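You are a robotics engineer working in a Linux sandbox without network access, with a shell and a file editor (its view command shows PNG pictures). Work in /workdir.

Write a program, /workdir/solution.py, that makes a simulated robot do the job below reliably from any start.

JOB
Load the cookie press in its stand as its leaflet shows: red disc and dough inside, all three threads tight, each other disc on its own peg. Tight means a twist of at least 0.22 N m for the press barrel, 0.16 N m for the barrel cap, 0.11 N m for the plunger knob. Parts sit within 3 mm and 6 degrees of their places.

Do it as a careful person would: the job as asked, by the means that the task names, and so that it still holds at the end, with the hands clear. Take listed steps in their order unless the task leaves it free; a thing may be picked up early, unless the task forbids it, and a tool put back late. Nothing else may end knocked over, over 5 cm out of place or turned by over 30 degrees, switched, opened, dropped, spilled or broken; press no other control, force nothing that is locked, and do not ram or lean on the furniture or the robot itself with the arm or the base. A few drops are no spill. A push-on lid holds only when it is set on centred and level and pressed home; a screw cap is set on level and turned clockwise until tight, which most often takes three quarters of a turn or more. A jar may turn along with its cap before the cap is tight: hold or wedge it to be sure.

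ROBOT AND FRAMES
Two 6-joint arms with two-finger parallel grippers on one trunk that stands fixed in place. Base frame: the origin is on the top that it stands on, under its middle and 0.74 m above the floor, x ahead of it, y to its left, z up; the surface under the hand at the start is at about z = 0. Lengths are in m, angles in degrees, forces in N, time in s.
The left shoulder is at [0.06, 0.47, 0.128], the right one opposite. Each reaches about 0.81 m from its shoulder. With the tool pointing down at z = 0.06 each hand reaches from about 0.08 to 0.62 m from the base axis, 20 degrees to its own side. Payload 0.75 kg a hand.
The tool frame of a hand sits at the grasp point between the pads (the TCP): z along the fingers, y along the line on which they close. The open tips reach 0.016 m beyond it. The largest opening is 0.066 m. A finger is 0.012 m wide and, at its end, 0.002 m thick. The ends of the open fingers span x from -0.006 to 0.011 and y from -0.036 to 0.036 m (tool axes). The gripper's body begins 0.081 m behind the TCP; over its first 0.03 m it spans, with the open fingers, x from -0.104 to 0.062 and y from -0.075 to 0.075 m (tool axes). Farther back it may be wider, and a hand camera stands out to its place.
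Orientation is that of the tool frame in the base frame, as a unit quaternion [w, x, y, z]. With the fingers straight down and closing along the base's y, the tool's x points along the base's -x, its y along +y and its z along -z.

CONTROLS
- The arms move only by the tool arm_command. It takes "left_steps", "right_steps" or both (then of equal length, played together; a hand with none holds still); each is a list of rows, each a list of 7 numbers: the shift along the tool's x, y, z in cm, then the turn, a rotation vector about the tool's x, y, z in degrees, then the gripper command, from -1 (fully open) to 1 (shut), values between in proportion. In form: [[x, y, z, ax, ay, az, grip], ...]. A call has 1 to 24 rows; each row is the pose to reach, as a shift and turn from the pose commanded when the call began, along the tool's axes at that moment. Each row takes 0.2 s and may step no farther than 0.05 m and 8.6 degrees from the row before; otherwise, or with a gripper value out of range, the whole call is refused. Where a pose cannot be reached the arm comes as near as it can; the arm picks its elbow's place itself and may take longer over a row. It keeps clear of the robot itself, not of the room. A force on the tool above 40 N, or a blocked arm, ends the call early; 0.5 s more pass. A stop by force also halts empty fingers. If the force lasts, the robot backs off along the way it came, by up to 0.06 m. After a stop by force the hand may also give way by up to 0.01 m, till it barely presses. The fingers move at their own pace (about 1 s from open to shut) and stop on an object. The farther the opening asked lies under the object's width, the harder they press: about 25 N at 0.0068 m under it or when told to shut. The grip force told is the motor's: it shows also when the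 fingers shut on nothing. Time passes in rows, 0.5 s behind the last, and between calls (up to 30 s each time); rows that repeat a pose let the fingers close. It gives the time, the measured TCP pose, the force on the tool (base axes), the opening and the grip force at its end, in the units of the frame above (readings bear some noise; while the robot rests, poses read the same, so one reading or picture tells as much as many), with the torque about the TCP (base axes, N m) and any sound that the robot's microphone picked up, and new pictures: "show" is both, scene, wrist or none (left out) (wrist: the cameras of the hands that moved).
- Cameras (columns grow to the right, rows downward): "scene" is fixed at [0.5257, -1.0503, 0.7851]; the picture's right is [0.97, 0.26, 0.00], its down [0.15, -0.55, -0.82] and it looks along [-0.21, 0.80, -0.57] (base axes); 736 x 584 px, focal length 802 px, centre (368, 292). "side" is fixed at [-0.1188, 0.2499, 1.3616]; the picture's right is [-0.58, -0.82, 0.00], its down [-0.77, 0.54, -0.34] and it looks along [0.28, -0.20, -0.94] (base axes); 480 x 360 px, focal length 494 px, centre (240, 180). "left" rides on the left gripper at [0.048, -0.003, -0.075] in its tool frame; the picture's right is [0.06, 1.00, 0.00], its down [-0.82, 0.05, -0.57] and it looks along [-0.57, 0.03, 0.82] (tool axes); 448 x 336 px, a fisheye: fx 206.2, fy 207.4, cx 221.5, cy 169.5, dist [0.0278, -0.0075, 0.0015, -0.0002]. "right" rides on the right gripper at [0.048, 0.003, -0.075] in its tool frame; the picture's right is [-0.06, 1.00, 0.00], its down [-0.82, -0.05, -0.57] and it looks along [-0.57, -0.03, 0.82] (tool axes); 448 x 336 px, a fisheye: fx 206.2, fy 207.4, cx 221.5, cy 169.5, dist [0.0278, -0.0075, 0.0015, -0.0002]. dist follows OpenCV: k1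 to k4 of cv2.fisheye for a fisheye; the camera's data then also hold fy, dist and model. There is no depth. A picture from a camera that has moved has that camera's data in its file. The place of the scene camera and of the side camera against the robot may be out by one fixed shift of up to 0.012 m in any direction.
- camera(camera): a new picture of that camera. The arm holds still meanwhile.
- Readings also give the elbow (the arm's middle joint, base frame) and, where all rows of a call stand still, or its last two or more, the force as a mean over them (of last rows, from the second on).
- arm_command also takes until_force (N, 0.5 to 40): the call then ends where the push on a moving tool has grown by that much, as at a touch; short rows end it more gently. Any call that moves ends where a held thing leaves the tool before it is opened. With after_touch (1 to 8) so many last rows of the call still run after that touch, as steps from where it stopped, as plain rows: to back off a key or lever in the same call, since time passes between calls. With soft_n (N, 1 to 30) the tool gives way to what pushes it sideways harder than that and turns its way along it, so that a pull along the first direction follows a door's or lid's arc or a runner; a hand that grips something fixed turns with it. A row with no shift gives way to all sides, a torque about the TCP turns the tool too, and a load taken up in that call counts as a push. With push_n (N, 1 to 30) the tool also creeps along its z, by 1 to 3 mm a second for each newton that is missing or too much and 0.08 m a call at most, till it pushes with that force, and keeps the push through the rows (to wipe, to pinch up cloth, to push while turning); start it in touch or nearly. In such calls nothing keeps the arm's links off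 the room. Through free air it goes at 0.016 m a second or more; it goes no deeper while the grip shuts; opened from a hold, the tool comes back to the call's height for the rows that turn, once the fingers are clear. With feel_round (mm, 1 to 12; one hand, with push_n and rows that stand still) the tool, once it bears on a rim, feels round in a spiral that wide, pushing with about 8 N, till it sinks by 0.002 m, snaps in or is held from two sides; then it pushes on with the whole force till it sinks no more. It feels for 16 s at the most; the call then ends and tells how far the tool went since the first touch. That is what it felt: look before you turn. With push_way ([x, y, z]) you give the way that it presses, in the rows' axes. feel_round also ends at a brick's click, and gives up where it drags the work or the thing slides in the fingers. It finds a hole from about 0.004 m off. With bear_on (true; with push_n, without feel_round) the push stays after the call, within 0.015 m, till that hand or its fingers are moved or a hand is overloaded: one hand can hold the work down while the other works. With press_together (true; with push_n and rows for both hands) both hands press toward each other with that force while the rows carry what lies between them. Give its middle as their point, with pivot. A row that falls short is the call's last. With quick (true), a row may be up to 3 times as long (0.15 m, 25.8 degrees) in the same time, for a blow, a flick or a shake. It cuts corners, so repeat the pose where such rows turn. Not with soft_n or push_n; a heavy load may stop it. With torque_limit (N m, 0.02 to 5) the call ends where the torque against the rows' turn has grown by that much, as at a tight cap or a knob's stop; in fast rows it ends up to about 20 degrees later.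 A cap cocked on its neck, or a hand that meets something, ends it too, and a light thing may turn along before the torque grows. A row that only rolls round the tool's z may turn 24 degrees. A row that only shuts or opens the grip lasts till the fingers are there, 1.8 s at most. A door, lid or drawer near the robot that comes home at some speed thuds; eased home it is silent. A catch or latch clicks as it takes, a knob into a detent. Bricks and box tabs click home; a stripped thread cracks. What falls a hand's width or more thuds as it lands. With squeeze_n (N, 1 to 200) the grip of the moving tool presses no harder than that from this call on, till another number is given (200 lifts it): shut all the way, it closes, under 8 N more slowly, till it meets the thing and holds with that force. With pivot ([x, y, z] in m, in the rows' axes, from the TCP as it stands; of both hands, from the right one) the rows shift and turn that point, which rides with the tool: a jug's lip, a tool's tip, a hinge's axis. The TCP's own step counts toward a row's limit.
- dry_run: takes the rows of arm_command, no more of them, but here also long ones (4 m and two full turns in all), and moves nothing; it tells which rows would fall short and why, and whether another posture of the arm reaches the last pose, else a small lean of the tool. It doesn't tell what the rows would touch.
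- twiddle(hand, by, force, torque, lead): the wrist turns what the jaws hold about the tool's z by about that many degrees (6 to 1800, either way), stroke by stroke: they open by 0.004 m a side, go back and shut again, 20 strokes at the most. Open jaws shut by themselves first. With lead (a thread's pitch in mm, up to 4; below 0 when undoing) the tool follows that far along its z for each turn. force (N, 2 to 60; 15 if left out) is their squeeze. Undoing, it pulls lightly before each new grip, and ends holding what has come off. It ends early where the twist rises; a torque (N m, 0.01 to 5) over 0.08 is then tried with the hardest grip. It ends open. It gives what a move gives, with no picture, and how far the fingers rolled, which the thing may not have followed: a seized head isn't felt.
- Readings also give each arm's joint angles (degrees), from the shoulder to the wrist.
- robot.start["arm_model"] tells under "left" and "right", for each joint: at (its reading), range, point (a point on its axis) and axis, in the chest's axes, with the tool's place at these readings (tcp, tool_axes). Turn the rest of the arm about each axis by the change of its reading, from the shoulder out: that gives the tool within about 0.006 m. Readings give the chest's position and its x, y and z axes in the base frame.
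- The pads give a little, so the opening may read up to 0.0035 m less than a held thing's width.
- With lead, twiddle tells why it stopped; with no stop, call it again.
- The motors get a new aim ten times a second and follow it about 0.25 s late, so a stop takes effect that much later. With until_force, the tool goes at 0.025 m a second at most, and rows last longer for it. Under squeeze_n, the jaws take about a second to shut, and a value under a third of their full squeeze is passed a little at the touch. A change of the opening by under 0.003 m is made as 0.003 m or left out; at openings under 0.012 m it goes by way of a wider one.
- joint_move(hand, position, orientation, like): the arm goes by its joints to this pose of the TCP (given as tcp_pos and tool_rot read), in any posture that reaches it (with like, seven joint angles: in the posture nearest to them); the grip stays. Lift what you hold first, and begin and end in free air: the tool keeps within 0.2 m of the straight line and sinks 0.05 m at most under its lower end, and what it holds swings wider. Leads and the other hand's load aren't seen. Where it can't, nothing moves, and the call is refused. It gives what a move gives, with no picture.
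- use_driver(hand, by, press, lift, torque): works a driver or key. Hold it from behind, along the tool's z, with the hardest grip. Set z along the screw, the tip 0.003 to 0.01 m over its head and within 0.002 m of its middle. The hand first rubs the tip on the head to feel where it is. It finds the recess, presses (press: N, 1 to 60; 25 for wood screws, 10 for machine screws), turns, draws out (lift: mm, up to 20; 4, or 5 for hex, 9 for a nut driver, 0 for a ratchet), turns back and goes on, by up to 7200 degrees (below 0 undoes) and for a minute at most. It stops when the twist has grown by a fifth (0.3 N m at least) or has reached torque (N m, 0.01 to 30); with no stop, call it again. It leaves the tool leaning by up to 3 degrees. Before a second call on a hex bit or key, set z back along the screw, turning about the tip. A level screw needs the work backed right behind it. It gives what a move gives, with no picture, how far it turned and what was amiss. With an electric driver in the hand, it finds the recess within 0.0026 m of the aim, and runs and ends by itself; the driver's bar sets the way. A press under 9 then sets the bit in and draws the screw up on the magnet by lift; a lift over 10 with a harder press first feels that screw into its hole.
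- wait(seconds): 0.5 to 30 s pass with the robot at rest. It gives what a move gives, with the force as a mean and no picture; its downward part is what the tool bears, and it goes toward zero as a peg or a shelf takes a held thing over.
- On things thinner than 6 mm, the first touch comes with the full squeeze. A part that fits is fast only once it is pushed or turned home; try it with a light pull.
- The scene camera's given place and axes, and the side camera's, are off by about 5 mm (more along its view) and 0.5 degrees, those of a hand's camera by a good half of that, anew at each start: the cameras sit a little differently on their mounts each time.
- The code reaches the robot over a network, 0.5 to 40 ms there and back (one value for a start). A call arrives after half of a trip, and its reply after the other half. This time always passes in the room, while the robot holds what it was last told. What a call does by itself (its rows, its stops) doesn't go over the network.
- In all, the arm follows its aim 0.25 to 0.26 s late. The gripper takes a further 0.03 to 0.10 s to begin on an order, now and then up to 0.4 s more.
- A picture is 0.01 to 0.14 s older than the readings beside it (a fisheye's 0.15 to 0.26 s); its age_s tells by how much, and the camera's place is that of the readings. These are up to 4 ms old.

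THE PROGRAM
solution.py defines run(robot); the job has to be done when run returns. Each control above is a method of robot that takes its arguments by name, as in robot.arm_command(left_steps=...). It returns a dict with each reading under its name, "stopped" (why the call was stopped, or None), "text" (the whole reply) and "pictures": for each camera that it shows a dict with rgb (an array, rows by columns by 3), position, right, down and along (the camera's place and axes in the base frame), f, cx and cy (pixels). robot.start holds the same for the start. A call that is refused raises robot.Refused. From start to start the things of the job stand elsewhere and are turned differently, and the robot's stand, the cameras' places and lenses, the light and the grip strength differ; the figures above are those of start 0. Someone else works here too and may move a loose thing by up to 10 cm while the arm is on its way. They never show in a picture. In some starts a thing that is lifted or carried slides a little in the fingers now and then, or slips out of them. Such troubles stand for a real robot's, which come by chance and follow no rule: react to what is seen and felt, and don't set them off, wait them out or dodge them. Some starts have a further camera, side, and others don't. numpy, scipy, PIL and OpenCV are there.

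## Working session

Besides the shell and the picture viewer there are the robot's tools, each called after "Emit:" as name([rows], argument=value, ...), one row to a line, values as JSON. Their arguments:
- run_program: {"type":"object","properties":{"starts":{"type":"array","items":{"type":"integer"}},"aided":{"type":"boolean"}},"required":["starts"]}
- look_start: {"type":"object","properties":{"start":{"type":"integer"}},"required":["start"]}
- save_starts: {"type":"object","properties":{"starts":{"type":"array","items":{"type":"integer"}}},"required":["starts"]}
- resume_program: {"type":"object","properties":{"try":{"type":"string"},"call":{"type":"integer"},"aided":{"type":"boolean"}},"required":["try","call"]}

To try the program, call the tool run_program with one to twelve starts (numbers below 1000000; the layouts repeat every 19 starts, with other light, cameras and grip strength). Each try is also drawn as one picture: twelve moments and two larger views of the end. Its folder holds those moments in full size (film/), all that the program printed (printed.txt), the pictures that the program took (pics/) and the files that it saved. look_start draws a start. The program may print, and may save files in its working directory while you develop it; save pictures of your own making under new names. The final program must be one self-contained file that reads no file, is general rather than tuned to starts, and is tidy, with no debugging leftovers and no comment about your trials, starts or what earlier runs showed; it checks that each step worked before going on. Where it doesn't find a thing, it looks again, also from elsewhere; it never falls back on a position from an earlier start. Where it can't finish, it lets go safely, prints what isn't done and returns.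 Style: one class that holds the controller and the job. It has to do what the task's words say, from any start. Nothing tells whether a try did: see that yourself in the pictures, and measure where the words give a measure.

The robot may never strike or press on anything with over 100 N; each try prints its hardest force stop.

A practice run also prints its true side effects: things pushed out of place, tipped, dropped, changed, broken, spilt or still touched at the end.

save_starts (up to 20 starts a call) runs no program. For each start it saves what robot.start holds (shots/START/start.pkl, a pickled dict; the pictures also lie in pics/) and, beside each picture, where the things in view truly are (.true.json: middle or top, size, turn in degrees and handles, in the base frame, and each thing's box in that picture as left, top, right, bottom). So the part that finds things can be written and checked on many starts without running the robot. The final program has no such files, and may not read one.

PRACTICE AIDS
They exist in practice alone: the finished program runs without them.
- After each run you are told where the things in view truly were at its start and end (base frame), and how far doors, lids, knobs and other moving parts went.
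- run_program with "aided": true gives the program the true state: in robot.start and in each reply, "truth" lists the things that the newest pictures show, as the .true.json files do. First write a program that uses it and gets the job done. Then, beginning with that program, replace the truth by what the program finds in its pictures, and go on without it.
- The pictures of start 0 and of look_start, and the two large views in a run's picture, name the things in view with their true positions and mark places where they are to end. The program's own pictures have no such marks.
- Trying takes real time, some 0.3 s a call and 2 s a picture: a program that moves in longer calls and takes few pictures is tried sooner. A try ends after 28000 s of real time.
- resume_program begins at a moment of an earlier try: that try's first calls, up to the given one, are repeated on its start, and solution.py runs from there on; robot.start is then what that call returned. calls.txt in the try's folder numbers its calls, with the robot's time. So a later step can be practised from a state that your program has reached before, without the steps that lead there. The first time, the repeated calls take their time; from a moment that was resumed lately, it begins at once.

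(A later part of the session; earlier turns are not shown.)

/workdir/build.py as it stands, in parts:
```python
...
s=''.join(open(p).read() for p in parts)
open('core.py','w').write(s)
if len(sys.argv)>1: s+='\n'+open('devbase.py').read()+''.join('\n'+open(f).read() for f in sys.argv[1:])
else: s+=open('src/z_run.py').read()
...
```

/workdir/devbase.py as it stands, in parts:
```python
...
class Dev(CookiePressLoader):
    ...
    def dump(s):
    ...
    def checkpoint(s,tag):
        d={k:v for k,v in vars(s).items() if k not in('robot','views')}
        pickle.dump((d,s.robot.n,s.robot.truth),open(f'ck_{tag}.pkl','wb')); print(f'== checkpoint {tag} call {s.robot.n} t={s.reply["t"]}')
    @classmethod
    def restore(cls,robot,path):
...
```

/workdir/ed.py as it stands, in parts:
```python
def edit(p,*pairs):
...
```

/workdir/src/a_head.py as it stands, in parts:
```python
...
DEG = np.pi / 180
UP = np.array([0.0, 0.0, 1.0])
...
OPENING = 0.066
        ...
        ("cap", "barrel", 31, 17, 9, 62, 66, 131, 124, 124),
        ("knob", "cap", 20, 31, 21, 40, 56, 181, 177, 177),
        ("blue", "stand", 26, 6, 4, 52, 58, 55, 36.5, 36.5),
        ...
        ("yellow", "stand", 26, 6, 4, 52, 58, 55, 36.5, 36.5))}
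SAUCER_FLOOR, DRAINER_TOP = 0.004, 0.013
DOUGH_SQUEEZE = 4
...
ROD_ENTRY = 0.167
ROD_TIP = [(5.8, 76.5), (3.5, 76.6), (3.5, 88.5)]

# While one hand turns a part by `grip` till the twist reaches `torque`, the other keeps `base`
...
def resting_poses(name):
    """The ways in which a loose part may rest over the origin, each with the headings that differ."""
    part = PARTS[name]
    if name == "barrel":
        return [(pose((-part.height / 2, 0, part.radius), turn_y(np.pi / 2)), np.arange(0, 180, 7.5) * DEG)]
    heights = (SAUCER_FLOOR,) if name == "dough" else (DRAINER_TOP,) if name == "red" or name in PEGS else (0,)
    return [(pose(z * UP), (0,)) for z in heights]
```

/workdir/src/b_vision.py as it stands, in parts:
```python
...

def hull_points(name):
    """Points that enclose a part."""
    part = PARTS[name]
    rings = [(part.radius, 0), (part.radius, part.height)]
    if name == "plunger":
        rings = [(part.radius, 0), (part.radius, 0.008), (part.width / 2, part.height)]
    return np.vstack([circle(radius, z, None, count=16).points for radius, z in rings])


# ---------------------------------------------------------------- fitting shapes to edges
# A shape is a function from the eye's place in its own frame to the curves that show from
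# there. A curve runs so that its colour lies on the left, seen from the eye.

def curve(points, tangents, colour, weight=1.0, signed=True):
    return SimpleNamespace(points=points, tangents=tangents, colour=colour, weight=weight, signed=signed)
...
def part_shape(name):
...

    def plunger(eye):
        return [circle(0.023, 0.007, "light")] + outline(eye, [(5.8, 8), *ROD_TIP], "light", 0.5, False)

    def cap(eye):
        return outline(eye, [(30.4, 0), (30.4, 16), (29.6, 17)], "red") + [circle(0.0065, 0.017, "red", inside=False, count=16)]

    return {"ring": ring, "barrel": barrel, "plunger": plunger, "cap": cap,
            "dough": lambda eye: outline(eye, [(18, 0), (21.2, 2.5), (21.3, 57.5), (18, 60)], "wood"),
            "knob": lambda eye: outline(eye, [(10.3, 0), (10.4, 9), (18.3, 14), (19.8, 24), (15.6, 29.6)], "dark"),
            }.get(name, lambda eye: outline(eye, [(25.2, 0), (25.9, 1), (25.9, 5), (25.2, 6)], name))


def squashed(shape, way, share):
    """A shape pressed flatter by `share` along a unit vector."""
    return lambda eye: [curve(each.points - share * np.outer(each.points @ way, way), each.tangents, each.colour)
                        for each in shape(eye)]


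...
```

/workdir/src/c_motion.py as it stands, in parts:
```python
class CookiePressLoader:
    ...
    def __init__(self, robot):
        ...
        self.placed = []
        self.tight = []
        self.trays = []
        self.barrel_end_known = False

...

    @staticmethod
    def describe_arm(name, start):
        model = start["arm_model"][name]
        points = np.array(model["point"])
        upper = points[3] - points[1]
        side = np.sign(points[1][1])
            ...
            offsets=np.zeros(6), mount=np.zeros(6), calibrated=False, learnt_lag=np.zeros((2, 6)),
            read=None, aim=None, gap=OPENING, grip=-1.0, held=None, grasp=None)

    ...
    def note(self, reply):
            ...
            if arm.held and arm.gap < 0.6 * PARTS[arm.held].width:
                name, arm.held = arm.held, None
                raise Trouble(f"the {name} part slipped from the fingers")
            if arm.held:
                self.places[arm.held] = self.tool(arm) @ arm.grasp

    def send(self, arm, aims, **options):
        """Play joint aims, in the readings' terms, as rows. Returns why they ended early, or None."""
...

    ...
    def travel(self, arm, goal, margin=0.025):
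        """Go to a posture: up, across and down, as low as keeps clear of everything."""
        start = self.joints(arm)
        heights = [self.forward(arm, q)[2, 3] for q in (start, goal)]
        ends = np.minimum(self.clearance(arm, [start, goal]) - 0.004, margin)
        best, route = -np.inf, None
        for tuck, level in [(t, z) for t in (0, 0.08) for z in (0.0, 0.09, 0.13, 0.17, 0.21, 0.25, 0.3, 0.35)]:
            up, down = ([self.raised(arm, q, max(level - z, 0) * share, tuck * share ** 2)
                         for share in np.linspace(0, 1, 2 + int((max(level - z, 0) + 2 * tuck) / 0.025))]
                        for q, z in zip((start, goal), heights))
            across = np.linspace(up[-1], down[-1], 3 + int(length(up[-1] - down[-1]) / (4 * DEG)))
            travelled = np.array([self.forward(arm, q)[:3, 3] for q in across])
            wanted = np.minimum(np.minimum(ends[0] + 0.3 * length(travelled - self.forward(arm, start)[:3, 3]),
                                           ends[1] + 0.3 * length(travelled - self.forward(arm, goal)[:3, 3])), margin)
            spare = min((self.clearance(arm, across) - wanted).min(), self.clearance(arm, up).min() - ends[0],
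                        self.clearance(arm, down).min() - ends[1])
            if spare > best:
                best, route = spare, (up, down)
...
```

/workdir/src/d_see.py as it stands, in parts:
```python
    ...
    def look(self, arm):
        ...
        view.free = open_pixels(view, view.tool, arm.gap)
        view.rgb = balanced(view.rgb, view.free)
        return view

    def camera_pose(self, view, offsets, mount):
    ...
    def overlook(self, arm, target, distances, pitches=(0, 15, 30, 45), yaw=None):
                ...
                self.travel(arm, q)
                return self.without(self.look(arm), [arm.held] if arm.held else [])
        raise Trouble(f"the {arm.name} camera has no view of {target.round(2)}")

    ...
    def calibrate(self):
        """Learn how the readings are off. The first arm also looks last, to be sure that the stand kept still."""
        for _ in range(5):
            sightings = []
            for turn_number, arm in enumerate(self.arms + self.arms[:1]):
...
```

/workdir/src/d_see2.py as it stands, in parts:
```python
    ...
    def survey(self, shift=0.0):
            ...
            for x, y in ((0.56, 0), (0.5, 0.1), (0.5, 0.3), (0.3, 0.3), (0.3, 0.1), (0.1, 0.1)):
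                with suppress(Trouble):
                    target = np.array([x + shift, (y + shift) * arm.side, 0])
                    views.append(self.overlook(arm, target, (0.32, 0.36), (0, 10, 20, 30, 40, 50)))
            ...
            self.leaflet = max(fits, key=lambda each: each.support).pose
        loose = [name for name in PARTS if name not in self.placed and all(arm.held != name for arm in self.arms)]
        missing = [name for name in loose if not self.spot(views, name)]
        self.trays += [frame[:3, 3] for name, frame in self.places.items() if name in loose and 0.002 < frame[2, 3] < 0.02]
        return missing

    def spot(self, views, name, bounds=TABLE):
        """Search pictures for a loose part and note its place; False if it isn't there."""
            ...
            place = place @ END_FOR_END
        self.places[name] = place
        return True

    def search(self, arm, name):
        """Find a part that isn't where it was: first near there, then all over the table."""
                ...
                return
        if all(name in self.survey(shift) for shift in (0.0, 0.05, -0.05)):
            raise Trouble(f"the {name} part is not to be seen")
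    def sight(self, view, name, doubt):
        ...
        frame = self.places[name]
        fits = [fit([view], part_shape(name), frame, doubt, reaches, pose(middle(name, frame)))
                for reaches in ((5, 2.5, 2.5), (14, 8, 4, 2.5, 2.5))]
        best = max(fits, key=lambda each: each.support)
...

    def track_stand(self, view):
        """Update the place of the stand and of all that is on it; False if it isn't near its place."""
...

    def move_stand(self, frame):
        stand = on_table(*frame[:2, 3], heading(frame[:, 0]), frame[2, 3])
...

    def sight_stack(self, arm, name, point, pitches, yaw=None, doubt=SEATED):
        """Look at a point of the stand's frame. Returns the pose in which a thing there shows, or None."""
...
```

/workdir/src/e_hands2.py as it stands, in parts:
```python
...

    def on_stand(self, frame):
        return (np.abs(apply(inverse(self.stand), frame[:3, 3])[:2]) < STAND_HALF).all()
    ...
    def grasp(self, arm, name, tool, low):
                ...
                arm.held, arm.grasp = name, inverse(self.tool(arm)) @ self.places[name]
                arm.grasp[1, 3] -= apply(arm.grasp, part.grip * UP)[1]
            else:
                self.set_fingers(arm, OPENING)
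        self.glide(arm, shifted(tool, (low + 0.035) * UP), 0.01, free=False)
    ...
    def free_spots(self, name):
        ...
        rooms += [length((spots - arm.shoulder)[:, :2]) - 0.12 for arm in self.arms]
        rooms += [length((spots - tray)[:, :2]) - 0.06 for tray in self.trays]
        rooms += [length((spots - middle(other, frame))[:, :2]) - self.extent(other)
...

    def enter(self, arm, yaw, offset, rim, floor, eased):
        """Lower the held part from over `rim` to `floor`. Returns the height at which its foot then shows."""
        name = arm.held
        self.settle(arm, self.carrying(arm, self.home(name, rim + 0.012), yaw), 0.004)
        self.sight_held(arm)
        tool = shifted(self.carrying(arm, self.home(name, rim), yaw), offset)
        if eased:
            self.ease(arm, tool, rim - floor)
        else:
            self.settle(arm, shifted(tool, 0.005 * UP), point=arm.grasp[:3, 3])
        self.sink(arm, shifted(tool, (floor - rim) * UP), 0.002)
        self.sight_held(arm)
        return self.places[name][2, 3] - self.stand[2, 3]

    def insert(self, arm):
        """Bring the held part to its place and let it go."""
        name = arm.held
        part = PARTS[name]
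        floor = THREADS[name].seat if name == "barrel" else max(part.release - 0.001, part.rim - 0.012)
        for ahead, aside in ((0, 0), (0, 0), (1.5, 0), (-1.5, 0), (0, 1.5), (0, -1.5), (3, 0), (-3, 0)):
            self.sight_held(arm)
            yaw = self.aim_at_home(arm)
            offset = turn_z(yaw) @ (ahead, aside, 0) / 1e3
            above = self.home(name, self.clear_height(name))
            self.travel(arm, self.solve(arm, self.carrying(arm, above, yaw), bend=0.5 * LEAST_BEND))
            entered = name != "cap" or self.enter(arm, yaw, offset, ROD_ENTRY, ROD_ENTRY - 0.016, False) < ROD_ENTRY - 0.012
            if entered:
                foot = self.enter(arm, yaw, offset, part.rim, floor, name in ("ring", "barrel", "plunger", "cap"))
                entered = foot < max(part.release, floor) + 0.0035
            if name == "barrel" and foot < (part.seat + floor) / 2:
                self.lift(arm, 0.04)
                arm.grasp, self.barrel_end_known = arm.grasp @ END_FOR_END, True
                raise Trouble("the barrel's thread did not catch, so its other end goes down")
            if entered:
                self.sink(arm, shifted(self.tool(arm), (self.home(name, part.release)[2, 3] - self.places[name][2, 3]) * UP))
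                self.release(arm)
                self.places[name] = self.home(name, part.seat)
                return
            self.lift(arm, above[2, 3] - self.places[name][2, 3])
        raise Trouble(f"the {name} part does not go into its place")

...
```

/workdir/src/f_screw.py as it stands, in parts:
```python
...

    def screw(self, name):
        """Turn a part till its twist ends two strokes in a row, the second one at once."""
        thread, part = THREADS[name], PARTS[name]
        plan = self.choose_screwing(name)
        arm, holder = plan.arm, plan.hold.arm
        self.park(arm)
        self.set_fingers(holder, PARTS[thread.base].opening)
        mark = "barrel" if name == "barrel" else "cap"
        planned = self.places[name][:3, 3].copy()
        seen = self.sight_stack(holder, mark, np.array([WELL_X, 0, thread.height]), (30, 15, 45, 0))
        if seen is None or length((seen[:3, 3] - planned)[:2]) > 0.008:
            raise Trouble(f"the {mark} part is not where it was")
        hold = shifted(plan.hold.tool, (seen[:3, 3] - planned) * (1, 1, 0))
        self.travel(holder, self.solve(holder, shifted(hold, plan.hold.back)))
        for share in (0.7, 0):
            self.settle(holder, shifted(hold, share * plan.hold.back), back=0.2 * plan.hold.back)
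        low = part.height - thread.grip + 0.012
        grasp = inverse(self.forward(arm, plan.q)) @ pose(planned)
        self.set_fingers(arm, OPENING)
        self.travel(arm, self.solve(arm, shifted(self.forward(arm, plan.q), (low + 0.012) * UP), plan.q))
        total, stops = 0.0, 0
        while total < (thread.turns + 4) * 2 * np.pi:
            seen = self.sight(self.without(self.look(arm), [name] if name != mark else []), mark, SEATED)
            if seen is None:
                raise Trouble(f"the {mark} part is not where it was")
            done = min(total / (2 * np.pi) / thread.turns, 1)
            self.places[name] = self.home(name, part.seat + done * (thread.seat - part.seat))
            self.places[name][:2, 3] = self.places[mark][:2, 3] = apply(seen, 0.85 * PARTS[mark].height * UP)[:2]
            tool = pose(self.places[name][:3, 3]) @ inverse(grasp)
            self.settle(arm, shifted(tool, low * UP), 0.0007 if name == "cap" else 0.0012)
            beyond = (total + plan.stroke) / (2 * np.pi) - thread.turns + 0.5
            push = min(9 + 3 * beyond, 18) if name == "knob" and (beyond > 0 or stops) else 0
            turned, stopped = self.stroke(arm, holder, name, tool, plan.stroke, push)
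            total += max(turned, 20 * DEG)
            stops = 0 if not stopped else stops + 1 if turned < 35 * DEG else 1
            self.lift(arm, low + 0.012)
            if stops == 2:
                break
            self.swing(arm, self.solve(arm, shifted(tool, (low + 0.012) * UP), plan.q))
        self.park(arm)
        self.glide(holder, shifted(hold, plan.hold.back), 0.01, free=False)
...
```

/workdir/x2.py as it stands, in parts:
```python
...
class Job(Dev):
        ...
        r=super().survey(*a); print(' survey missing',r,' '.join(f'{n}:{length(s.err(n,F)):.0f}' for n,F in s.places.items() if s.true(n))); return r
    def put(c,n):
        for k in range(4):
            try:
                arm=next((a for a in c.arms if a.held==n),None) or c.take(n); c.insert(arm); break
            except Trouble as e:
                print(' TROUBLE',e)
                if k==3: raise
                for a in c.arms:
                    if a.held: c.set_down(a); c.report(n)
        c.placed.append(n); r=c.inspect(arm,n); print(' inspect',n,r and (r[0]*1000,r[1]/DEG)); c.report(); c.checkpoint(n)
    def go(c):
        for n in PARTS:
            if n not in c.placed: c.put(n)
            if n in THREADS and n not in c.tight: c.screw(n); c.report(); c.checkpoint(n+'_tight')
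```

View /workdir/v/a.png

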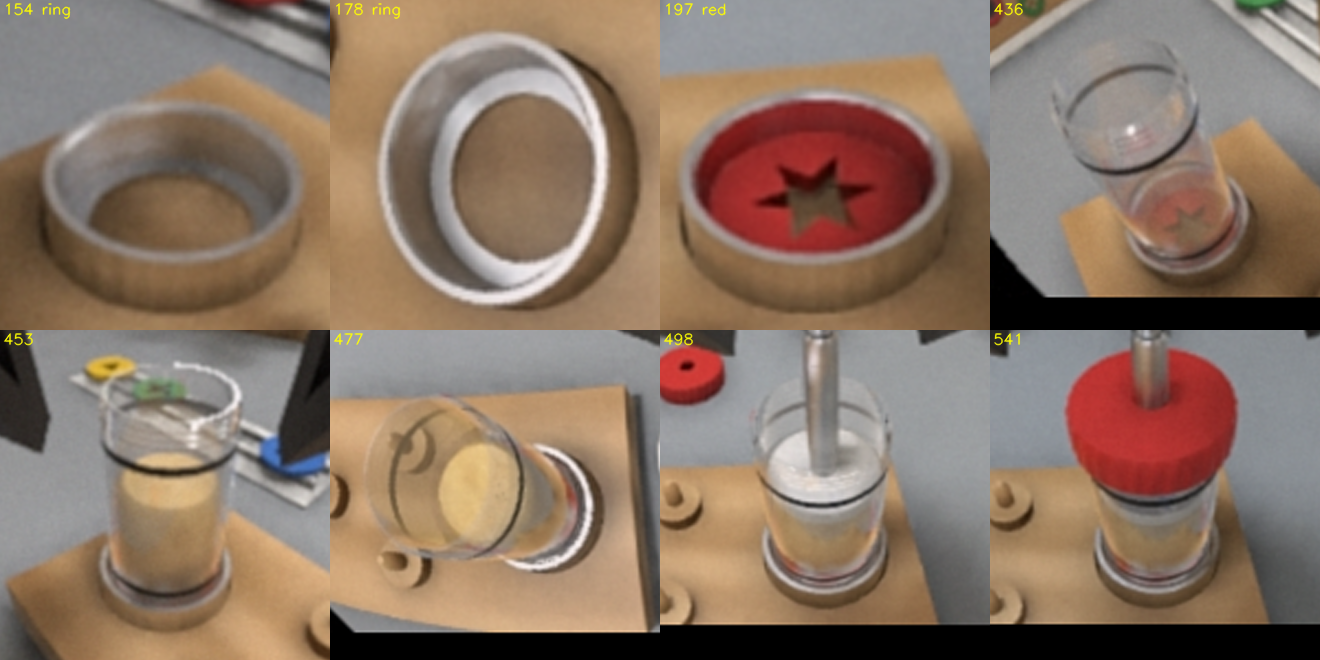

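```bash
cd /workdir && python3 - <<'E'
from ed import edit
edit('src/a_head.py',
('''("knob", "cap", 20,''','''("knob", "plunger", 20,'''),
('''ROD_TIP = [(5.8, 76.5), (3.5, 76.6), (3.5, 88.5)]
''',''),
('SAUCER_FLOOR, DRAINER_TOP =','''# The turned parts' outlines, as radius and height in mm from foot to top.
PROFILES = {
    "dough": [(18, 0), (21.2, 2.5), (21.3, 57.5), (18, 60)],
    "plunger": [(23, 0), (23, 7), (5.8, 8), (5.8, 76.5), (3.5, 76.6), (3.5, 88.5)],
    "cap": [(30.4, 0), (30.4, 16), (29.6, 17)],
    "knob": [(10.4, 0), (10.5, 9), (18.4, 14), (19.9, 24), (15.8, 29.8)],
    **{name: [(25.2, 0), (25.9, 1), (25.9, 5), (25.2, 6)] for name in ("red", *PEGS)}}
SAUCER_FLOOR, DRAINER_TOP ='''),
('''    heights = (SAUCER_FLOOR,) if name == "dough" else (DRAINER_TOP,) if name == "red" or name in PEGS else (0,)''',
 '''    heights = (SAUCER_FLOOR, 0) if name == "dough" else (DRAINER_TOP, 0) if name == "red" or name in PEGS else (0,)'''))
edit('src/b_vision.py',
(('def hull_points(','# ---------------------------------------------------------------- fitting'),'''def hull_points(name):
    """Points that enclose a part."""
    part = PARTS[name]
    profile = np.array(PROFILES[name]) / 1e3 if name in PROFILES else [(part.radius, 0), (part.radius, part.height)]
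    return np.vstack([circle(radius, z, None, count=16).points for radius, z in profile])


def tint(view, colour, frame, radius):
    """How strongly a circle on a level surface has a colour, point by point."""
    pixels = project(view, apply(frame, circle(radius, 0, None, count=24).points))[None]
    return (sample(channel(view, colour), pixels) / (sample(channel(view, "light"), pixels) + 10))[0]


'''),
(('    def plunger(eye):','def squashed'),'''    def plunger(eye):
        profile = PROFILES["plunger"]
        return [circle(*np.array(profile[1]) / 1e3, "light")] + outline(eye, profile[2:], "light", 0.5, False)

    def cap(eye):
        return outline(eye, PROFILES["cap"], "red") + [circle(0.0065, 0.017, "red", inside=False, count=16)]

    colour = {"dough": "wood", "knob": "dark"}.get(name, name)
    return {"ring": ring, "barrel": barrel, "plunger": plunger, "cap": cap}.get(name, lambda eye: outline(eye, PROFILES[name], colour))


def rod_shape(eye):
    """The sides of the plunger's rod, where they show against the cap."""
    return [curve(each.points, -each.tangents, "red") for each in outline(eye, [(5.8, 51), (5.8, 76)], "red")[-2:]]


'''))
edit('src/c_motion.py',
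('''        self.tight = []
''','''        self.tight = []
        self.lost = set()
'''),
('''read=None, aim=None, gap=OPENING, grip=-1.0, held=None, grasp=None)''','''read=None, aim=None, gap=OPENING, grip=-1.0, held=None, grasp=None, view=None)'''),
('''                name, arm.held = arm.held, None
                raise Trouble(f"the {name} part slipped''','''                name, arm.held = arm.held, None
                self.lose(name)
                raise Trouble(f"the {name} part slipped'''),
('''    def send(self''','''    def lose(self, name):
        """Note that a part has to be looked for, first on the table under its last place."""
        self.lost.add(name)
        self.places[name] = on_table(*self.places[name][:2, 3])

    def send(self'''),
('''        """Go to a posture: up, across and down, as low as keeps clear of everything."""
        start = self.joints(arm)
        heights = [self.forward(arm, q)[2, 3] for q in (start, goal)]
''','''        """Go to a posture: up, across and down, as low as keeps clear of everything.

        Loose parts may have been moved, so a long way leads over the tallest of them.
        """
        start = self.joints(arm)
        first, last = (self.forward(arm, q)[:3, 3] for q in (start, goal))
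        heights = first[2], last[2]
        tops = [frame[2, 3] + PARTS[name].height * frame[2, 2] + 0.03 * np.sin(tilt(frame)) + 0.015
                for name, frame in self.places.items() if name != arm.held and not self.on_stand(frame)]
        floor = max(tops, default=0) if length((last - first)[:2]) > 0.05 else 0
'''),
('''            wanted = np.minimum(np.minimum(ends[0] + 0.3 * length(travelled - self.forward(arm, start)[:3, 3]),
                                           ends[1] + 0.3 * length(travelled - self.forward(arm, goal)[:3, 3])), margin)
            spare = min((self.clearance(arm, across) - wanted).min(), self.clearance(arm, up).min() - ends[0],
                        self.clearance(arm, down).min() - ends[1])
''','''            wanted = np.minimum(np.minimum(ends[0] + 0.3 * length(travelled - first), ends[1] + 0.3 * length(travelled - last)), margin)
            lowest = min((self.spheres(arm, q) @ (0, 0, 1, -1)).min() for q in across)
            spare = min((self.clearance(arm, across) - wanted).min(), self.clearance(arm, up).min() - ends[0],
                        self.clearance(arm, down).min() - ends[1], 0.1 * (lowest - floor))
'''))
edit('src/d_see.py',('''        view.rgb = balanced(view.rgb, view.free)
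        return view''','''        view.rgb = balanced(view.rgb, view.free)
        arm.view = view
        return view'''),
('''                return self.without(self.look(arm), [arm.held] if arm.held else [])''','''                arm.view = self.without(self.look(arm), [arm.held] if arm.held else [])
                return arm.view'''))
edit('src/d_see2.py',
(('        loose = [name for name in PARTS if name not in self.placed','    def spot('),'''        loose = [name for name in PARTS if name not in self.placed and all(arm.held != name for arm in self.arms)]
        return [name for name in loose if not self.spot(views, name)]

'''),
('''        self.places[name] = place
        return True
''','''        self.places[name] = place
        self.lost.discard(name)
        return True
'''),
(('        with suppress(Trouble):\n            centre = middle','        if all(name in'),'''        with suppress(Trouble, KeyError):
            centre = middle(name, self.places[name]) * (1, 1, 0)
            views = [self.look(arm), self.overlook(arm, centre, (0.3, 0.26, 0.34))]
            if self.spot(views, name, centre[:2] + [[-0.16], [0.16]]):
                return
'''),
('''        fits = [fit([view], part_shape(name), frame, doubt, reaches, pose(middle(name, frame)))
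                for reaches in ((5, 2.5, 2.5), (14, 8, 4, 2.5, 2.5))]''','''        fits = [fit([view], part_shape(name), frame, doubt, reaches) for reaches in ((5, 2.5, 2.5), (14, 8, 4, 2.5, 2.5))]'''),
(('    def track_stand(','    def move_stand'),'''    def sight_rod(self, arm):
        """Measure the plunger's rod across the line of sight of the last picture, and return its place."""
        view, frame = self.without(arm.view, [arm.held]), self.places["plunger"]
        pivot = on_table(*frame[:2, 3], heading(frame[:3, 3] - view.pose[:3, 3]))
        seen = fit([view], rod_shape, frame, (1e-4, 0.003, 1e-4, 1e-4, 1e-4, 1e-4), (9, 5, 2.5, 2.5), pivot)
        if seen.support > 3:
            self.places["plunger"] = seen.pose
        return self.places["plunger"][:3, 3].copy()

    def fit_stand(self, view):
        level = on_table(*self.stand[:2, 3], heading(self.stand[:, 0]))
        return fit([self.without(view, self.placed)], stand_shape, level, (0.01, 0.01, 0.001, 0.003, 0.003, 0.05))

    def stand_has_moved(self, arm):
        """Whether the last picture, taken past a held part, shows that the stand isn't at its place."""
        seen = self.fit_stand(self.without(arm.view, [arm.held]))
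        return seen.visible > 20 and (seen.share < 0.4 or length((seen.pose - self.stand)[:2, 3]) > 0.008)

    def track_stand(self, view):
        """Update the place of the stand and of all that is on it; False if it isn't near its place."""
        seen = self.fit_stand(view)
        if seen.share < 0.65 or seen.support < 25:
            return False
        self.move_stand(seen.pose)
        return True

'''),
(('    def sight_stack(',''),'''    def view_stand(self, arm, point, pitches, yaw=None):
        """A close picture of a point of the stand's frame, wherever the stand may have got to."""
        for _ in range(3):
            view = self.overlook(arm, apply(self.stand, point), (0.17, 0.2, 0.24, 0.28), pitches, yaw)
            if self.track_stand(view):
                return view
            self.move_stand(self.find_stand(arm)[1].pose)
        raise Trouble("the stand does not keep its place")

    def sight_placed(self, view, name):
        """Measure a part that is in the stand, and return the middle of its top."""
        seen = self.sight(view, name, SEATED)
        if seen is None:
            raise Trouble(f"the {name} part is not in its place")
        self.places[name][:2, 3] = apply(seen, PARTS[name].height * UP)[:2]
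        return self.places[name][:2, 3].copy()

    def is_seated(self, arm, name):
        """Look whether a part sits in its place. If it lies near it instead, that is noted."""
        part = PARTS[name]
        seat = THREADS[name].seat if name in self.tight else part.seat
        view = self.view_stand(arm, np.array([*PEGS.get(name, (WELL_X, 0)), seat + part.height / 2]), (30, 15, 45, 0))
        self.places[name] = frame = self.home(name, seat)
        if name in ("red", "dough"):
            disc = np.median(tint(view, "red", self.home("red", PARTS["dough"].seat), 0.019))
            if name == "red":
                return disc > 0.6 and (tint(view, "red", self.home("red", PARTS["red"].rim), 0.03) > 0.8).mean() < 0.2
            return disc < 0.16 and np.median(tint(view, "wood", shifted(frame, part.height * UP), 0.01)) > 0.15
        seen = self.sight(view, name, JUST_PUT)
        if seen is None:
            return False
        error = seen[:3, 3] - frame[:3, 3]
        if length(error[:2]) < 0.0035 and abs(error[2]) < 0.0045 and tilt(seen) < 5 * DEG:
            return True
        self.places[name] = seen
        return False
'''))
edit('src/e_hands2.py',
('''        part = PARTS[name]
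        for _ in range(5):
            plan = self.choose_grasp''','''        for _ in range(5):
            plan = self.choose_grasp'''),
('''                arm.grasp[1, 3] -= apply(arm.grasp, part.grip * UP)[1]
''','''                arm.grasp[1, 3] -= apply(arm.grasp, part.grip * UP)[1]
                self.trays += [self.places[name][:3, 3]] * self.on_tray(self.places[name])
'''),
('''        rooms += [length((spots - tray)[:, :2]) - 0.06 for tray in self.trays]''','''        trays = self.trays + [frame[:3, 3] for frame in self.places.values() if self.on_tray(frame)]
        rooms += [length((spots - tray)[:, :2]) - 0.06 for tray in trays]'''),
('''    def on_stand(self''','''    @staticmethod
    def on_tray(frame):
        return bool(0.002 < frame[2, 3] < 0.016)

    def on_stand(self'''),
(('    def enter(self',''),'''    def enter(self, arm, yaw, offset, rim, floor, eased):
        """Lower the held part from over `rim` toward `floor`. Returns the height at which its foot then shows."""
        name = arm.held
        self.settle(arm, self.carrying(arm, self.home(name, rim + 0.012), yaw), 0.004)
        self.sight_held(arm)
        if self.stand_has_moved(arm):
            return np.inf
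        if name == "knob":
            self.sight_rod(arm)
        tool = shifted(self.carrying(arm, self.home(name, rim), yaw), offset)
        if eased:
            self.ease(arm, tool, rim - floor)
        else:
            self.settle(arm, shifted(tool, 0.005 * UP), point=arm.grasp[:3, 3])
        self.sink(arm, shifted(tool, (floor - rim) * UP), 0.002)
        self.sight_held(arm)
        return self.places[name][2, 3] - self.stand[2, 3]

    def barrel_has_caught(self, arm):
        """Only one end of the barrel is caught by the ring's thread; the other hand's camera sees how deep it is."""
        watcher = self.other(arm)
        view = self.view_stand(watcher, np.array([WELL_X, 0, 0.06]), (30, 15, 45, 0))
        self.park(watcher)
        if length(self.sight_placed(view, "ring") - self.places["barrel"][:2, 3]) > 0.008:
            raise Trouble("the barrel is not in the ring")
        seats = PARTS["barrel"].seat, THREADS["barrel"].seat
        fits = [fit([view], part_shape("barrel"), self.home("barrel", z), (4e-4, 4e-4, 0.004, 0.03, 0.03, 1e-4), (2.5, 2.5)) for z in seats]
        return max(fits, key=lambda each: each.support).pose[2, 3] - self.stand[2, 3] > np.mean(seats)

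    def knob_has_caught(self, arm):
        """Raised and moved from side to side, a knob that has caught its thread takes the rod along."""
        tool, rod = self.tool(arm), []
        for aside in (0, 0.004, -0.004, 0):
            self.glide(arm, shifted(tool, 0.016 * UP + aside * tool[:3, 1]), 0.004, free=False)
            if aside:
                self.look(arm)
                rod.append(self.sight_rod(arm))
        caught = length(rod[0] - rod[1]) > 0.0012
        if caught:
            self.places["plunger"][:3, 3] = np.mean(rod, axis=0)
            self.sink(arm, tool, 0.004)
        return caught

    def insert(self, arm):
        """Bring the held part to its place and let it go."""
        name, yaw = arm.held, None
        part = PARTS[name]
        floor = THREADS[name].seat - 0.003 if name == "barrel" else max(part.release - 0.001, part.rim - 0.012)
        step = 0.0012 if name == "knob" else 0.0015
        for ahead, aside in ((0, 0), (0, 0), (1, 0), (-1, 0), (0, 1), (0, -1), (2, 0), (-2, 0), (1, 1), (-1, -1), (1, -1), (-1, 1)):
            if yaw is None:
                self.sight_held(arm)
                yaw = self.aim_at_home(arm)
                above = self.carrying(arm, self.home(name, self.clear_height(name)), yaw)
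                self.travel(arm, self.solve(arm, above, bend=0.5 * LEAST_BEND))
            offset = turn_z(yaw) @ (ahead, aside, 0) * step
            foot = self.enter(arm, yaw, offset, ROD_ENTRY, ROD_ENTRY - 0.016, False) if name == "cap" else 0
            if foot < ROD_ENTRY - 0.012:
                foot = self.enter(arm, yaw, offset, part.rim, floor, name in ("ring", "barrel", "plunger", "cap"))
            if foot < max(part.release, floor) + 0.0035 and (name != "knob" or self.knob_has_caught(arm)):
                break
            self.lift(arm, self.clear_height(name) - self.places[name][2, 3])
            if np.isinf(foot) or name != "knob":
                yaw = None
        else:
            raise Trouble(f"the {name} part does not go into its place")
        if name == "barrel" and not self.barrel_has_caught(arm):
            self.lift(arm, 0.04)
            arm.grasp, self.barrel_end_known = arm.grasp @ END_FOR_END, True
            raise Trouble("the barrel's thread did not catch, so its other end goes down")
        self.sink(arm, shifted(self.tool(arm), min(self.home(name, part.release)[2, 3] - self.places[name][2, 3], 0) * UP))
        self.release(arm)

    def aim_at_home(self, arm):
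        """Measure what is to receive the held part, and return the heading that the hand is to have there."""
        name = arm.held
        part = PARTS[name]
        stance = self.home_stance(arm, name, arm.grasp)
        if not np.isinf(stance.cost):
            point = np.array([*PEGS.get(name, (WELL_X, 0)), min(part.rim, 0.12)])
            view = self.view_stand(arm, point, (0, 15, 30, 45), heading(stance.tool[:3, 1]) - np.pi / 2)
            if name == "knob":
                self.places["plunger"][:2, 3] = self.sight_placed(view, "cap")
                self.sight_rod(arm)
            elif part.receiver != "stand":
                self.sight_placed(view, part.receiver)
            stance = self.home_stance(arm, name, arm.grasp)
        if np.isinf(stance.cost):
            raise Trouble(f"the {arm.name} hand cannot bring the {name} part to its place")
        return heading(stance.tool[:3, 1]) - np.pi / 2
'''))
edit('src/f_screw.py',(('    def screw(self',''),'''    def screw(self, name):
        """Bring one hand in to hold a thread's base while the other turns the part tight."""
        thread, mark = THREADS[name], "barrel" if name == "barrel" else "cap"
        plan = self.choose_screwing(name)
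        arm, holder = plan.arm, plan.hold.arm
        self.park(arm)
        self.set_fingers(arm, OPENING)
        self.set_fingers(holder, PARTS[thread.base].opening)
        planned = self.places[name][:3, 3].copy()
        view = self.view_stand(holder, np.array([WELL_X, 0, thread.height]), (30, 15, 45, 0))
        shift = np.r_[self.sight_placed(view, mark) - planned[:2], 0]
        if length(shift) > 0.008:
            raise Trouble(f"the {mark} part has moved")
        hold = shifted(plan.hold.tool, shift)
        self.travel(holder, self.solve(holder, shifted(hold, plan.hold.back)))
        try:
            for share in (0.7, 0):
                self.settle(holder, shifted(hold, share * plan.hold.back), back=0.2 * plan.hold.back)
            self.turn_tight(arm, holder, name, mark, plan.q, inverse(self.forward(arm, plan.q)) @ pose(planned), plan.stroke)
        finally:
            self.set_fingers(holder, PARTS[thread.base].opening)
            self.set_fingers(arm, OPENING)
            self.lift(arm, 0.03)
            self.glide(holder, shifted(hold, plan.hold.back), 0.01, free=False)
        self.places[name] = self.home(name, thread.seat)
        self.tight.append(name)

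    def turn_tight(self, arm, holder, name, mark, q, grasp, angle):
        """Turn a part stroke by stroke till its twist ends two in a row, the second one at once."""
        thread, part = THREADS[name], PARTS[name]
        low = part.height - thread.grip + 0.012
        self.travel(arm, self.solve(arm, shifted(pose(self.places[name][:3, 3]) @ inverse(grasp), (low + 0.012) * UP), q))
        turns, stops = 0.0, 0
        while turns < thread.turns + 4:
            axis = self.sight_placed(self.without(self.look(arm), [name] if name != mark else []), mark)
            self.places[name] = on_table(*axis, z=self.stand[2, 3] + np.interp(turns, (0, thread.turns), (part.seat, thread.seat)))
            tool = self.places[name] @ inverse(grasp)
            self.settle(arm, shifted(tool, low * UP), 0.0007 if name == "cap" else 0.0012)
            beyond = turns + angle / (2 * np.pi) - thread.turns + 0.5
            push = min(9 + 3 * max(beyond, 0), 18) if name == "knob" and (beyond > 0 or stops) else 0
            turned, stopped = self.stroke(arm, holder, name, tool, angle, push)
            turns += max(turned, 20 * DEG) / (2 * np.pi)
            stops = 0 if not stopped else stops + 1 if turned < 35 * DEG else 1
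            if stops == 2:
                return self.lift(arm, low)
            self.lift(arm, low + 0.012)
            self.swing(arm, self.solve(arm, shifted(tool, (low + 0.012) * UP), q))
        raise Trouble(f"the {name} part does not come tight")
'''))
open('src/g_job.py','w').write('''
    # ------------------------------------------------------------ the job

    def put(self, name):
        """Take a part, bring it to its place and see that it sits there."""
        if name in self.lost or name not in self.places:
            arm = min(self.arms, key=lambda each: length(self.tool(each)[:3, 3] - self.places.get(name, self.stand)[:3, 3]))
            last = self.places.get(name)
            if last is not None and self.on_stand(last):
                if self.is_seated(arm, name):
                    return self.placed.append(name)
                self.places[name] = last
            self.search(arm, name)
        arm = self.take(name)
        self.insert(arm)
        if not self.is_seated(arm, name):
            if np.allclose(self.places[name], self.home(name, PARTS[name].seat)):
                self.lose(name)
            raise Trouble(f"the {name} part does not sit in its place")
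        self.placed.append(name)

    def recover(self):
        """Free both hands."""
        for arm in self.arms:
            if arm.held:
                self.set_down(arm)
            self.set_fingers(arm, OPENING)

    def attempt(self, step, *arguments):
        """Do a step, and after trouble free the hands and begin it again."""
        for attempts_left in range(7, -1, -1):
            try:
                self.recover()
                return step(*arguments)
            except (Trouble, self.robot.Refused) as trouble:
                if not attempts_left:
                    raise
                print(f"Trying again: {trouble}.")

    def load_press(self):
        self.attempt(self.calibrate)
        self.attempt(self.survey)
        for name in PARTS:
            self.attempt(self.put, name)
            if name in THREADS:
                self.attempt(self.screw, name)
''')
edit('src/g_job.py')
edit('x2.py',(('    def put(c,n)',''),'''    def put(c,n):
        super().put(n); c.report(); c.checkpoint(n)
    def screw(c,n):
        super().screw(n); c.report(); c.checkpoint(n+'_tight')
    def sight_rod(s,arm):
        b=s.places['plunger'][:3,3].copy(); r=super().sight_rod(arm); print(f'   [{s.robot.n}] rod',lastfits(1),((r-b)*1e3).round(1),'err',s.err('plunger',s.places['plunger'])); return r
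    def stand_has_moved(s,arm):
        r=super().stand_has_moved(arm); print(f'   [{s.robot.n}] moved?',r,lastfits(1),((FITLOG[-1].pose-s.stand)[:3,3]*1e3).round(1)); return r
    def barrel_has_caught(s,arm):
        r=super().barrel_has_caught(arm); print(f'   [{s.robot.n}] caught?',r,lastfits(2),[round((f.pose[2,3]-s.stand[2,3])*1e3,1) for f in FITLOG[-2:]],s.rel('barrel')); return r
    def is_seated(s,arm,name):
        r=super().is_seated(arm,name); v=arm.view; x=''
        if name in('red','dough'): x=[round(float(np.median(a)),2) for a in (tint(v,'red',s.home('red',.031),.019),tint(v,'red',s.home('red',.042),.03),tint(v,'wood',s.home('red',.091),.01))]
        elif s.views[-1].get('seen') is not None: x=((s.views[-1]['seen']-s.home(name,PARTS[name].seat))[:3,3]*1e3).round(1)
        print(f'   [{s.robot.n}] seated?',name,r,x); return r
    def go(c):
        if not c.arms[1].calibrated: c.attempt(c.calibrate); c.checkpoint('cal')
        if not c.places: c.attempt(c.survey); c.checkpoint('survey')
        for n in PARTS:
            if n not in c.placed: c.attempt(c.put,n)
            if n in THREADS and n not in c.tight: c.attempt(c.screw,n)
'''))
edit('devbase.py',("d={k:v for k,v in vars(s).items() if k not in('robot','views')}","d={k:v for k,v in vars(s).items() if k not in('robot','views')}\n        for a in s.arms: a.view=None"))
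E
cat > e5.py <<'E'
def run(robot):
    t0=time.time(); c=Job.restore(robot,'/workdir/runs/052_start0/ck_cap_tight.pkl'); c.lost=set()
    try: c.report(); c.go()
    except Exception: traceback.print_exc(file=sys.stdout,chain=False); c.checkpoint('fail')
    c.dump(); print('real',time.time()-t0)
E
python3 build.py x2.py e5.py && python3 -c "import solution"
```

```text
(no output)
```

Emit:
resume_program(try="052_start0", call=605, aided=true)

```text
start 0: the program ran to its end; ended at 1769 s after 677 calls; force stops 0; side effects: none; picture: runs/053_start0/film.png
truly, at the start (base frame, m): press stand middle [0.207, -0.053, 0.028], turned 155.0 degrees; nose ring middle [0.43, 0.34, 0.01], turned -38.0 degrees; blue disc middle [0.234, -0.242, 0.016], turned -112.0 degrees; red disc middle [0.302, -0.269, 0.016], turned -112.0 degrees; green disc middle [0.371, -0.297, 0.016], turned -112.0 degrees; yellow disc middle [0.44, -0.324, 0.016], turned -112.0 degrees; chilled dough log middle [0.257, 0.248, 0.034], turned -75.0 degrees; press plunger middle [0.138, 0.116, 0.045], turned 68.0 degrees; press barrel middle [0.481, 0.205, 0.026], turned -3.0 degrees; barrel cap middle [0.26, 0.122, 0.009], turned 176.0 degrees; plunger knob middle [0.39, 0.127, 0.016], turned -73.0 degrees; white saucer middle [0.257, 0.248, 0.007], turned -75.0 degrees; ribbed drainer middle [0.337, -0.283, 0.007], turned -112.0 degrees; press leaflet middle [0.634, -0.03, 0.133], turned -90.0 degrees
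truly, at the end (base frame, m): press stand middle [0.207, -0.051, 0.028], turned 155.0 degrees; nose ring middle [0.268, -0.078, 0.032], turned -107.0 degrees; blue disc middle [0.182, -0.076, 0.041], turned -30.0 degrees; red disc middle [0.269, -0.077, 0.028], turned -94.0 degrees; green disc middle [0.209, -0.015, 0.041], turned -36.0 degrees; yellow disc middle [0.138, -0.019, 0.041], turned 11.0 degrees; chilled dough log middle [0.268, -0.079, 0.061], turned -10.0 degrees; press plunger middle [0.268, -0.078, 0.136], turned -154.0 degrees; press barrel middle [0.268, -0.078, 0.081], turned -103.0 degrees; barrel cap middle [0.268, -0.078, 0.128], turned -39.0 degrees; plunger knob middle [0.268, -0.078, 0.185], turned 59.0 degrees; white saucer middle [0.257, 0.248, 0.007], turned -75.0 degrees; ribbed drainer middle [0.334, -0.293, 0.007], turned -99.0 degrees
1.3] z169 t0 y59 | blue [0.1 1.2] z38 t0 y-30
== checkpoint blue call 1189 t=1656.3
 plan green 1.18 right lean 0
   [1198] sight green 1.00/61 1.00/61 err [-1.6  0.9 -0.1] tilt 0.0
   [1201] sight green 1.00/61 1.00/61 err [-1.6  0.6 -0.2] tilt 0.0
   [1211] held green 0.98/52 0.98/52 change [ 1.1 -0.9  0.3] 1.5 err [-1.6  0.4 -0.2] foot 65.8 tilt 1.4 0 F [0.9, -0.5, -1.7]
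   [1216] stand True 0.89/42 err [-1.7  1.4 -0.1] 0.1
   [1222] held green 1.00/50 1.00/50 change [0.6 0.4 0.3] 0.6 err [-1.9  0.9 -1.1] foot 65.9 tilt 0.4 2 F [-0.2, 0.7, 0.3]
   [1222] moved? False 0.94/58 [-0.4  0.1 -0. ]
   [1228] held green 1.00/51 1.00/51 change [ 0.1  0.5 -0.4] 1.6 err [-1.6  1.4 -0.5] foot 43.5 tilt 1.8 1 F [0.1, 0.6, 0.1]
   [1237] stand True 0.82/150 err [-1.6  1.6 -0. ] 0.1
   [1237] sight green 1.00/68 1.00/68 err [-0.7  1.9 -0.9] tilt 3.6
   [1237] seated? green True [0.2 2.  0.6]
  TRUTH ring [ 1.3 -1.3] z22 t0 y-107 | red [ 0.8 -2.6] z25 t0 y-94 | barrel [ 1.3 -1.3] z31 t0 y-103 | dough [ 0.9 -0.4] z31 t0 y-10 | plunger [ 1.3 -1.3] z91 t0 y-154 | cap [ 1.3 -1.3] z119 t0 y-39 | knob [ 1.3 -1.3] z169 t0 y59 | blue [0.1 1.2] z38 t0 y-30 | green [ 1.4 -1.5] z38 t0 y-36
== checkpoint green call 1238 t=1717.7
 plan yellow 0.22 right lean 0
   [1247] sight yellow 0.14/61 1.00/61 err [-1.3  1.1 -0.1] tilt 0.0
   [1250] sight yellow 1.00/61 1.00/61 err [-1.6  1.1 -0.2] tilt 0.0
   [1253] sight yellow 1.00/65 1.00/65 err [-1.3  1.  -0.4] tilt 0.0
   [1259] held yellow 1.00/49 1.00/49 change [-0.1 -0.6  0.3] 1.7 err [-1.6  0.9 -0.7] foot 64.3 tilt 1.6 0 F [0.7, -0.4, -1.7]
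   [1264] stand True 0.93/46 err [-1.7  1.1  0.2] 0.1
   [1268] held yellow 1.00/52 1.00/52 change [ 1.2  0.6 -0.1] 1.0 err [-1.8  1.4 -0.8] foot 65.2 tilt 0.9 2 F [0.1, 0.0, 0.5]
   [1268] moved? False 1.00/37 [-0.2  0.1 -0.5]
   [1272] held yellow 1.00/51 1.00/51 change [ 0.   0.  -0.5] 1.4 err [-1.7  1.5 -0.6] foot 43.4 tilt 1.5 1 F [0.4, 1.3, 1.8]
   [1281] stand True 0.70/92 err [-1.5  0.8  0.3] 0.0
   [1281] sight yellow 1.00/70 1.00/70 err [-0.7  2.  -2.5] tilt 0.7
   [1281] seated? yellow True [ 0.7  1.1 -1.2]
  TRUTH ring [ 1.3 -1.3] z22 t0 y-107 | red [ 0.8 -2.6] z25 t0 y-94 | barrel [ 1.3 -1.3] z31 t0 y-103 | dough [ 0.9 -0.4] z31 t0 y-10 | plunger [ 1.3 -1.3] z91 t0 y-154 | cap [ 1.3 -1.3] z119 t0 y-39 | knob [ 1.3 -1.3] z169 t0 y59 | blue [0.1 1.2] z38 t0 y-30 | green [ 1.4 -1.5] z38 t0 y-36 | yellow [0.1 0.2] z38 t0 y11
== checkpoint yellow call 1282 t=1769.2
real 1672.0266001224518
```

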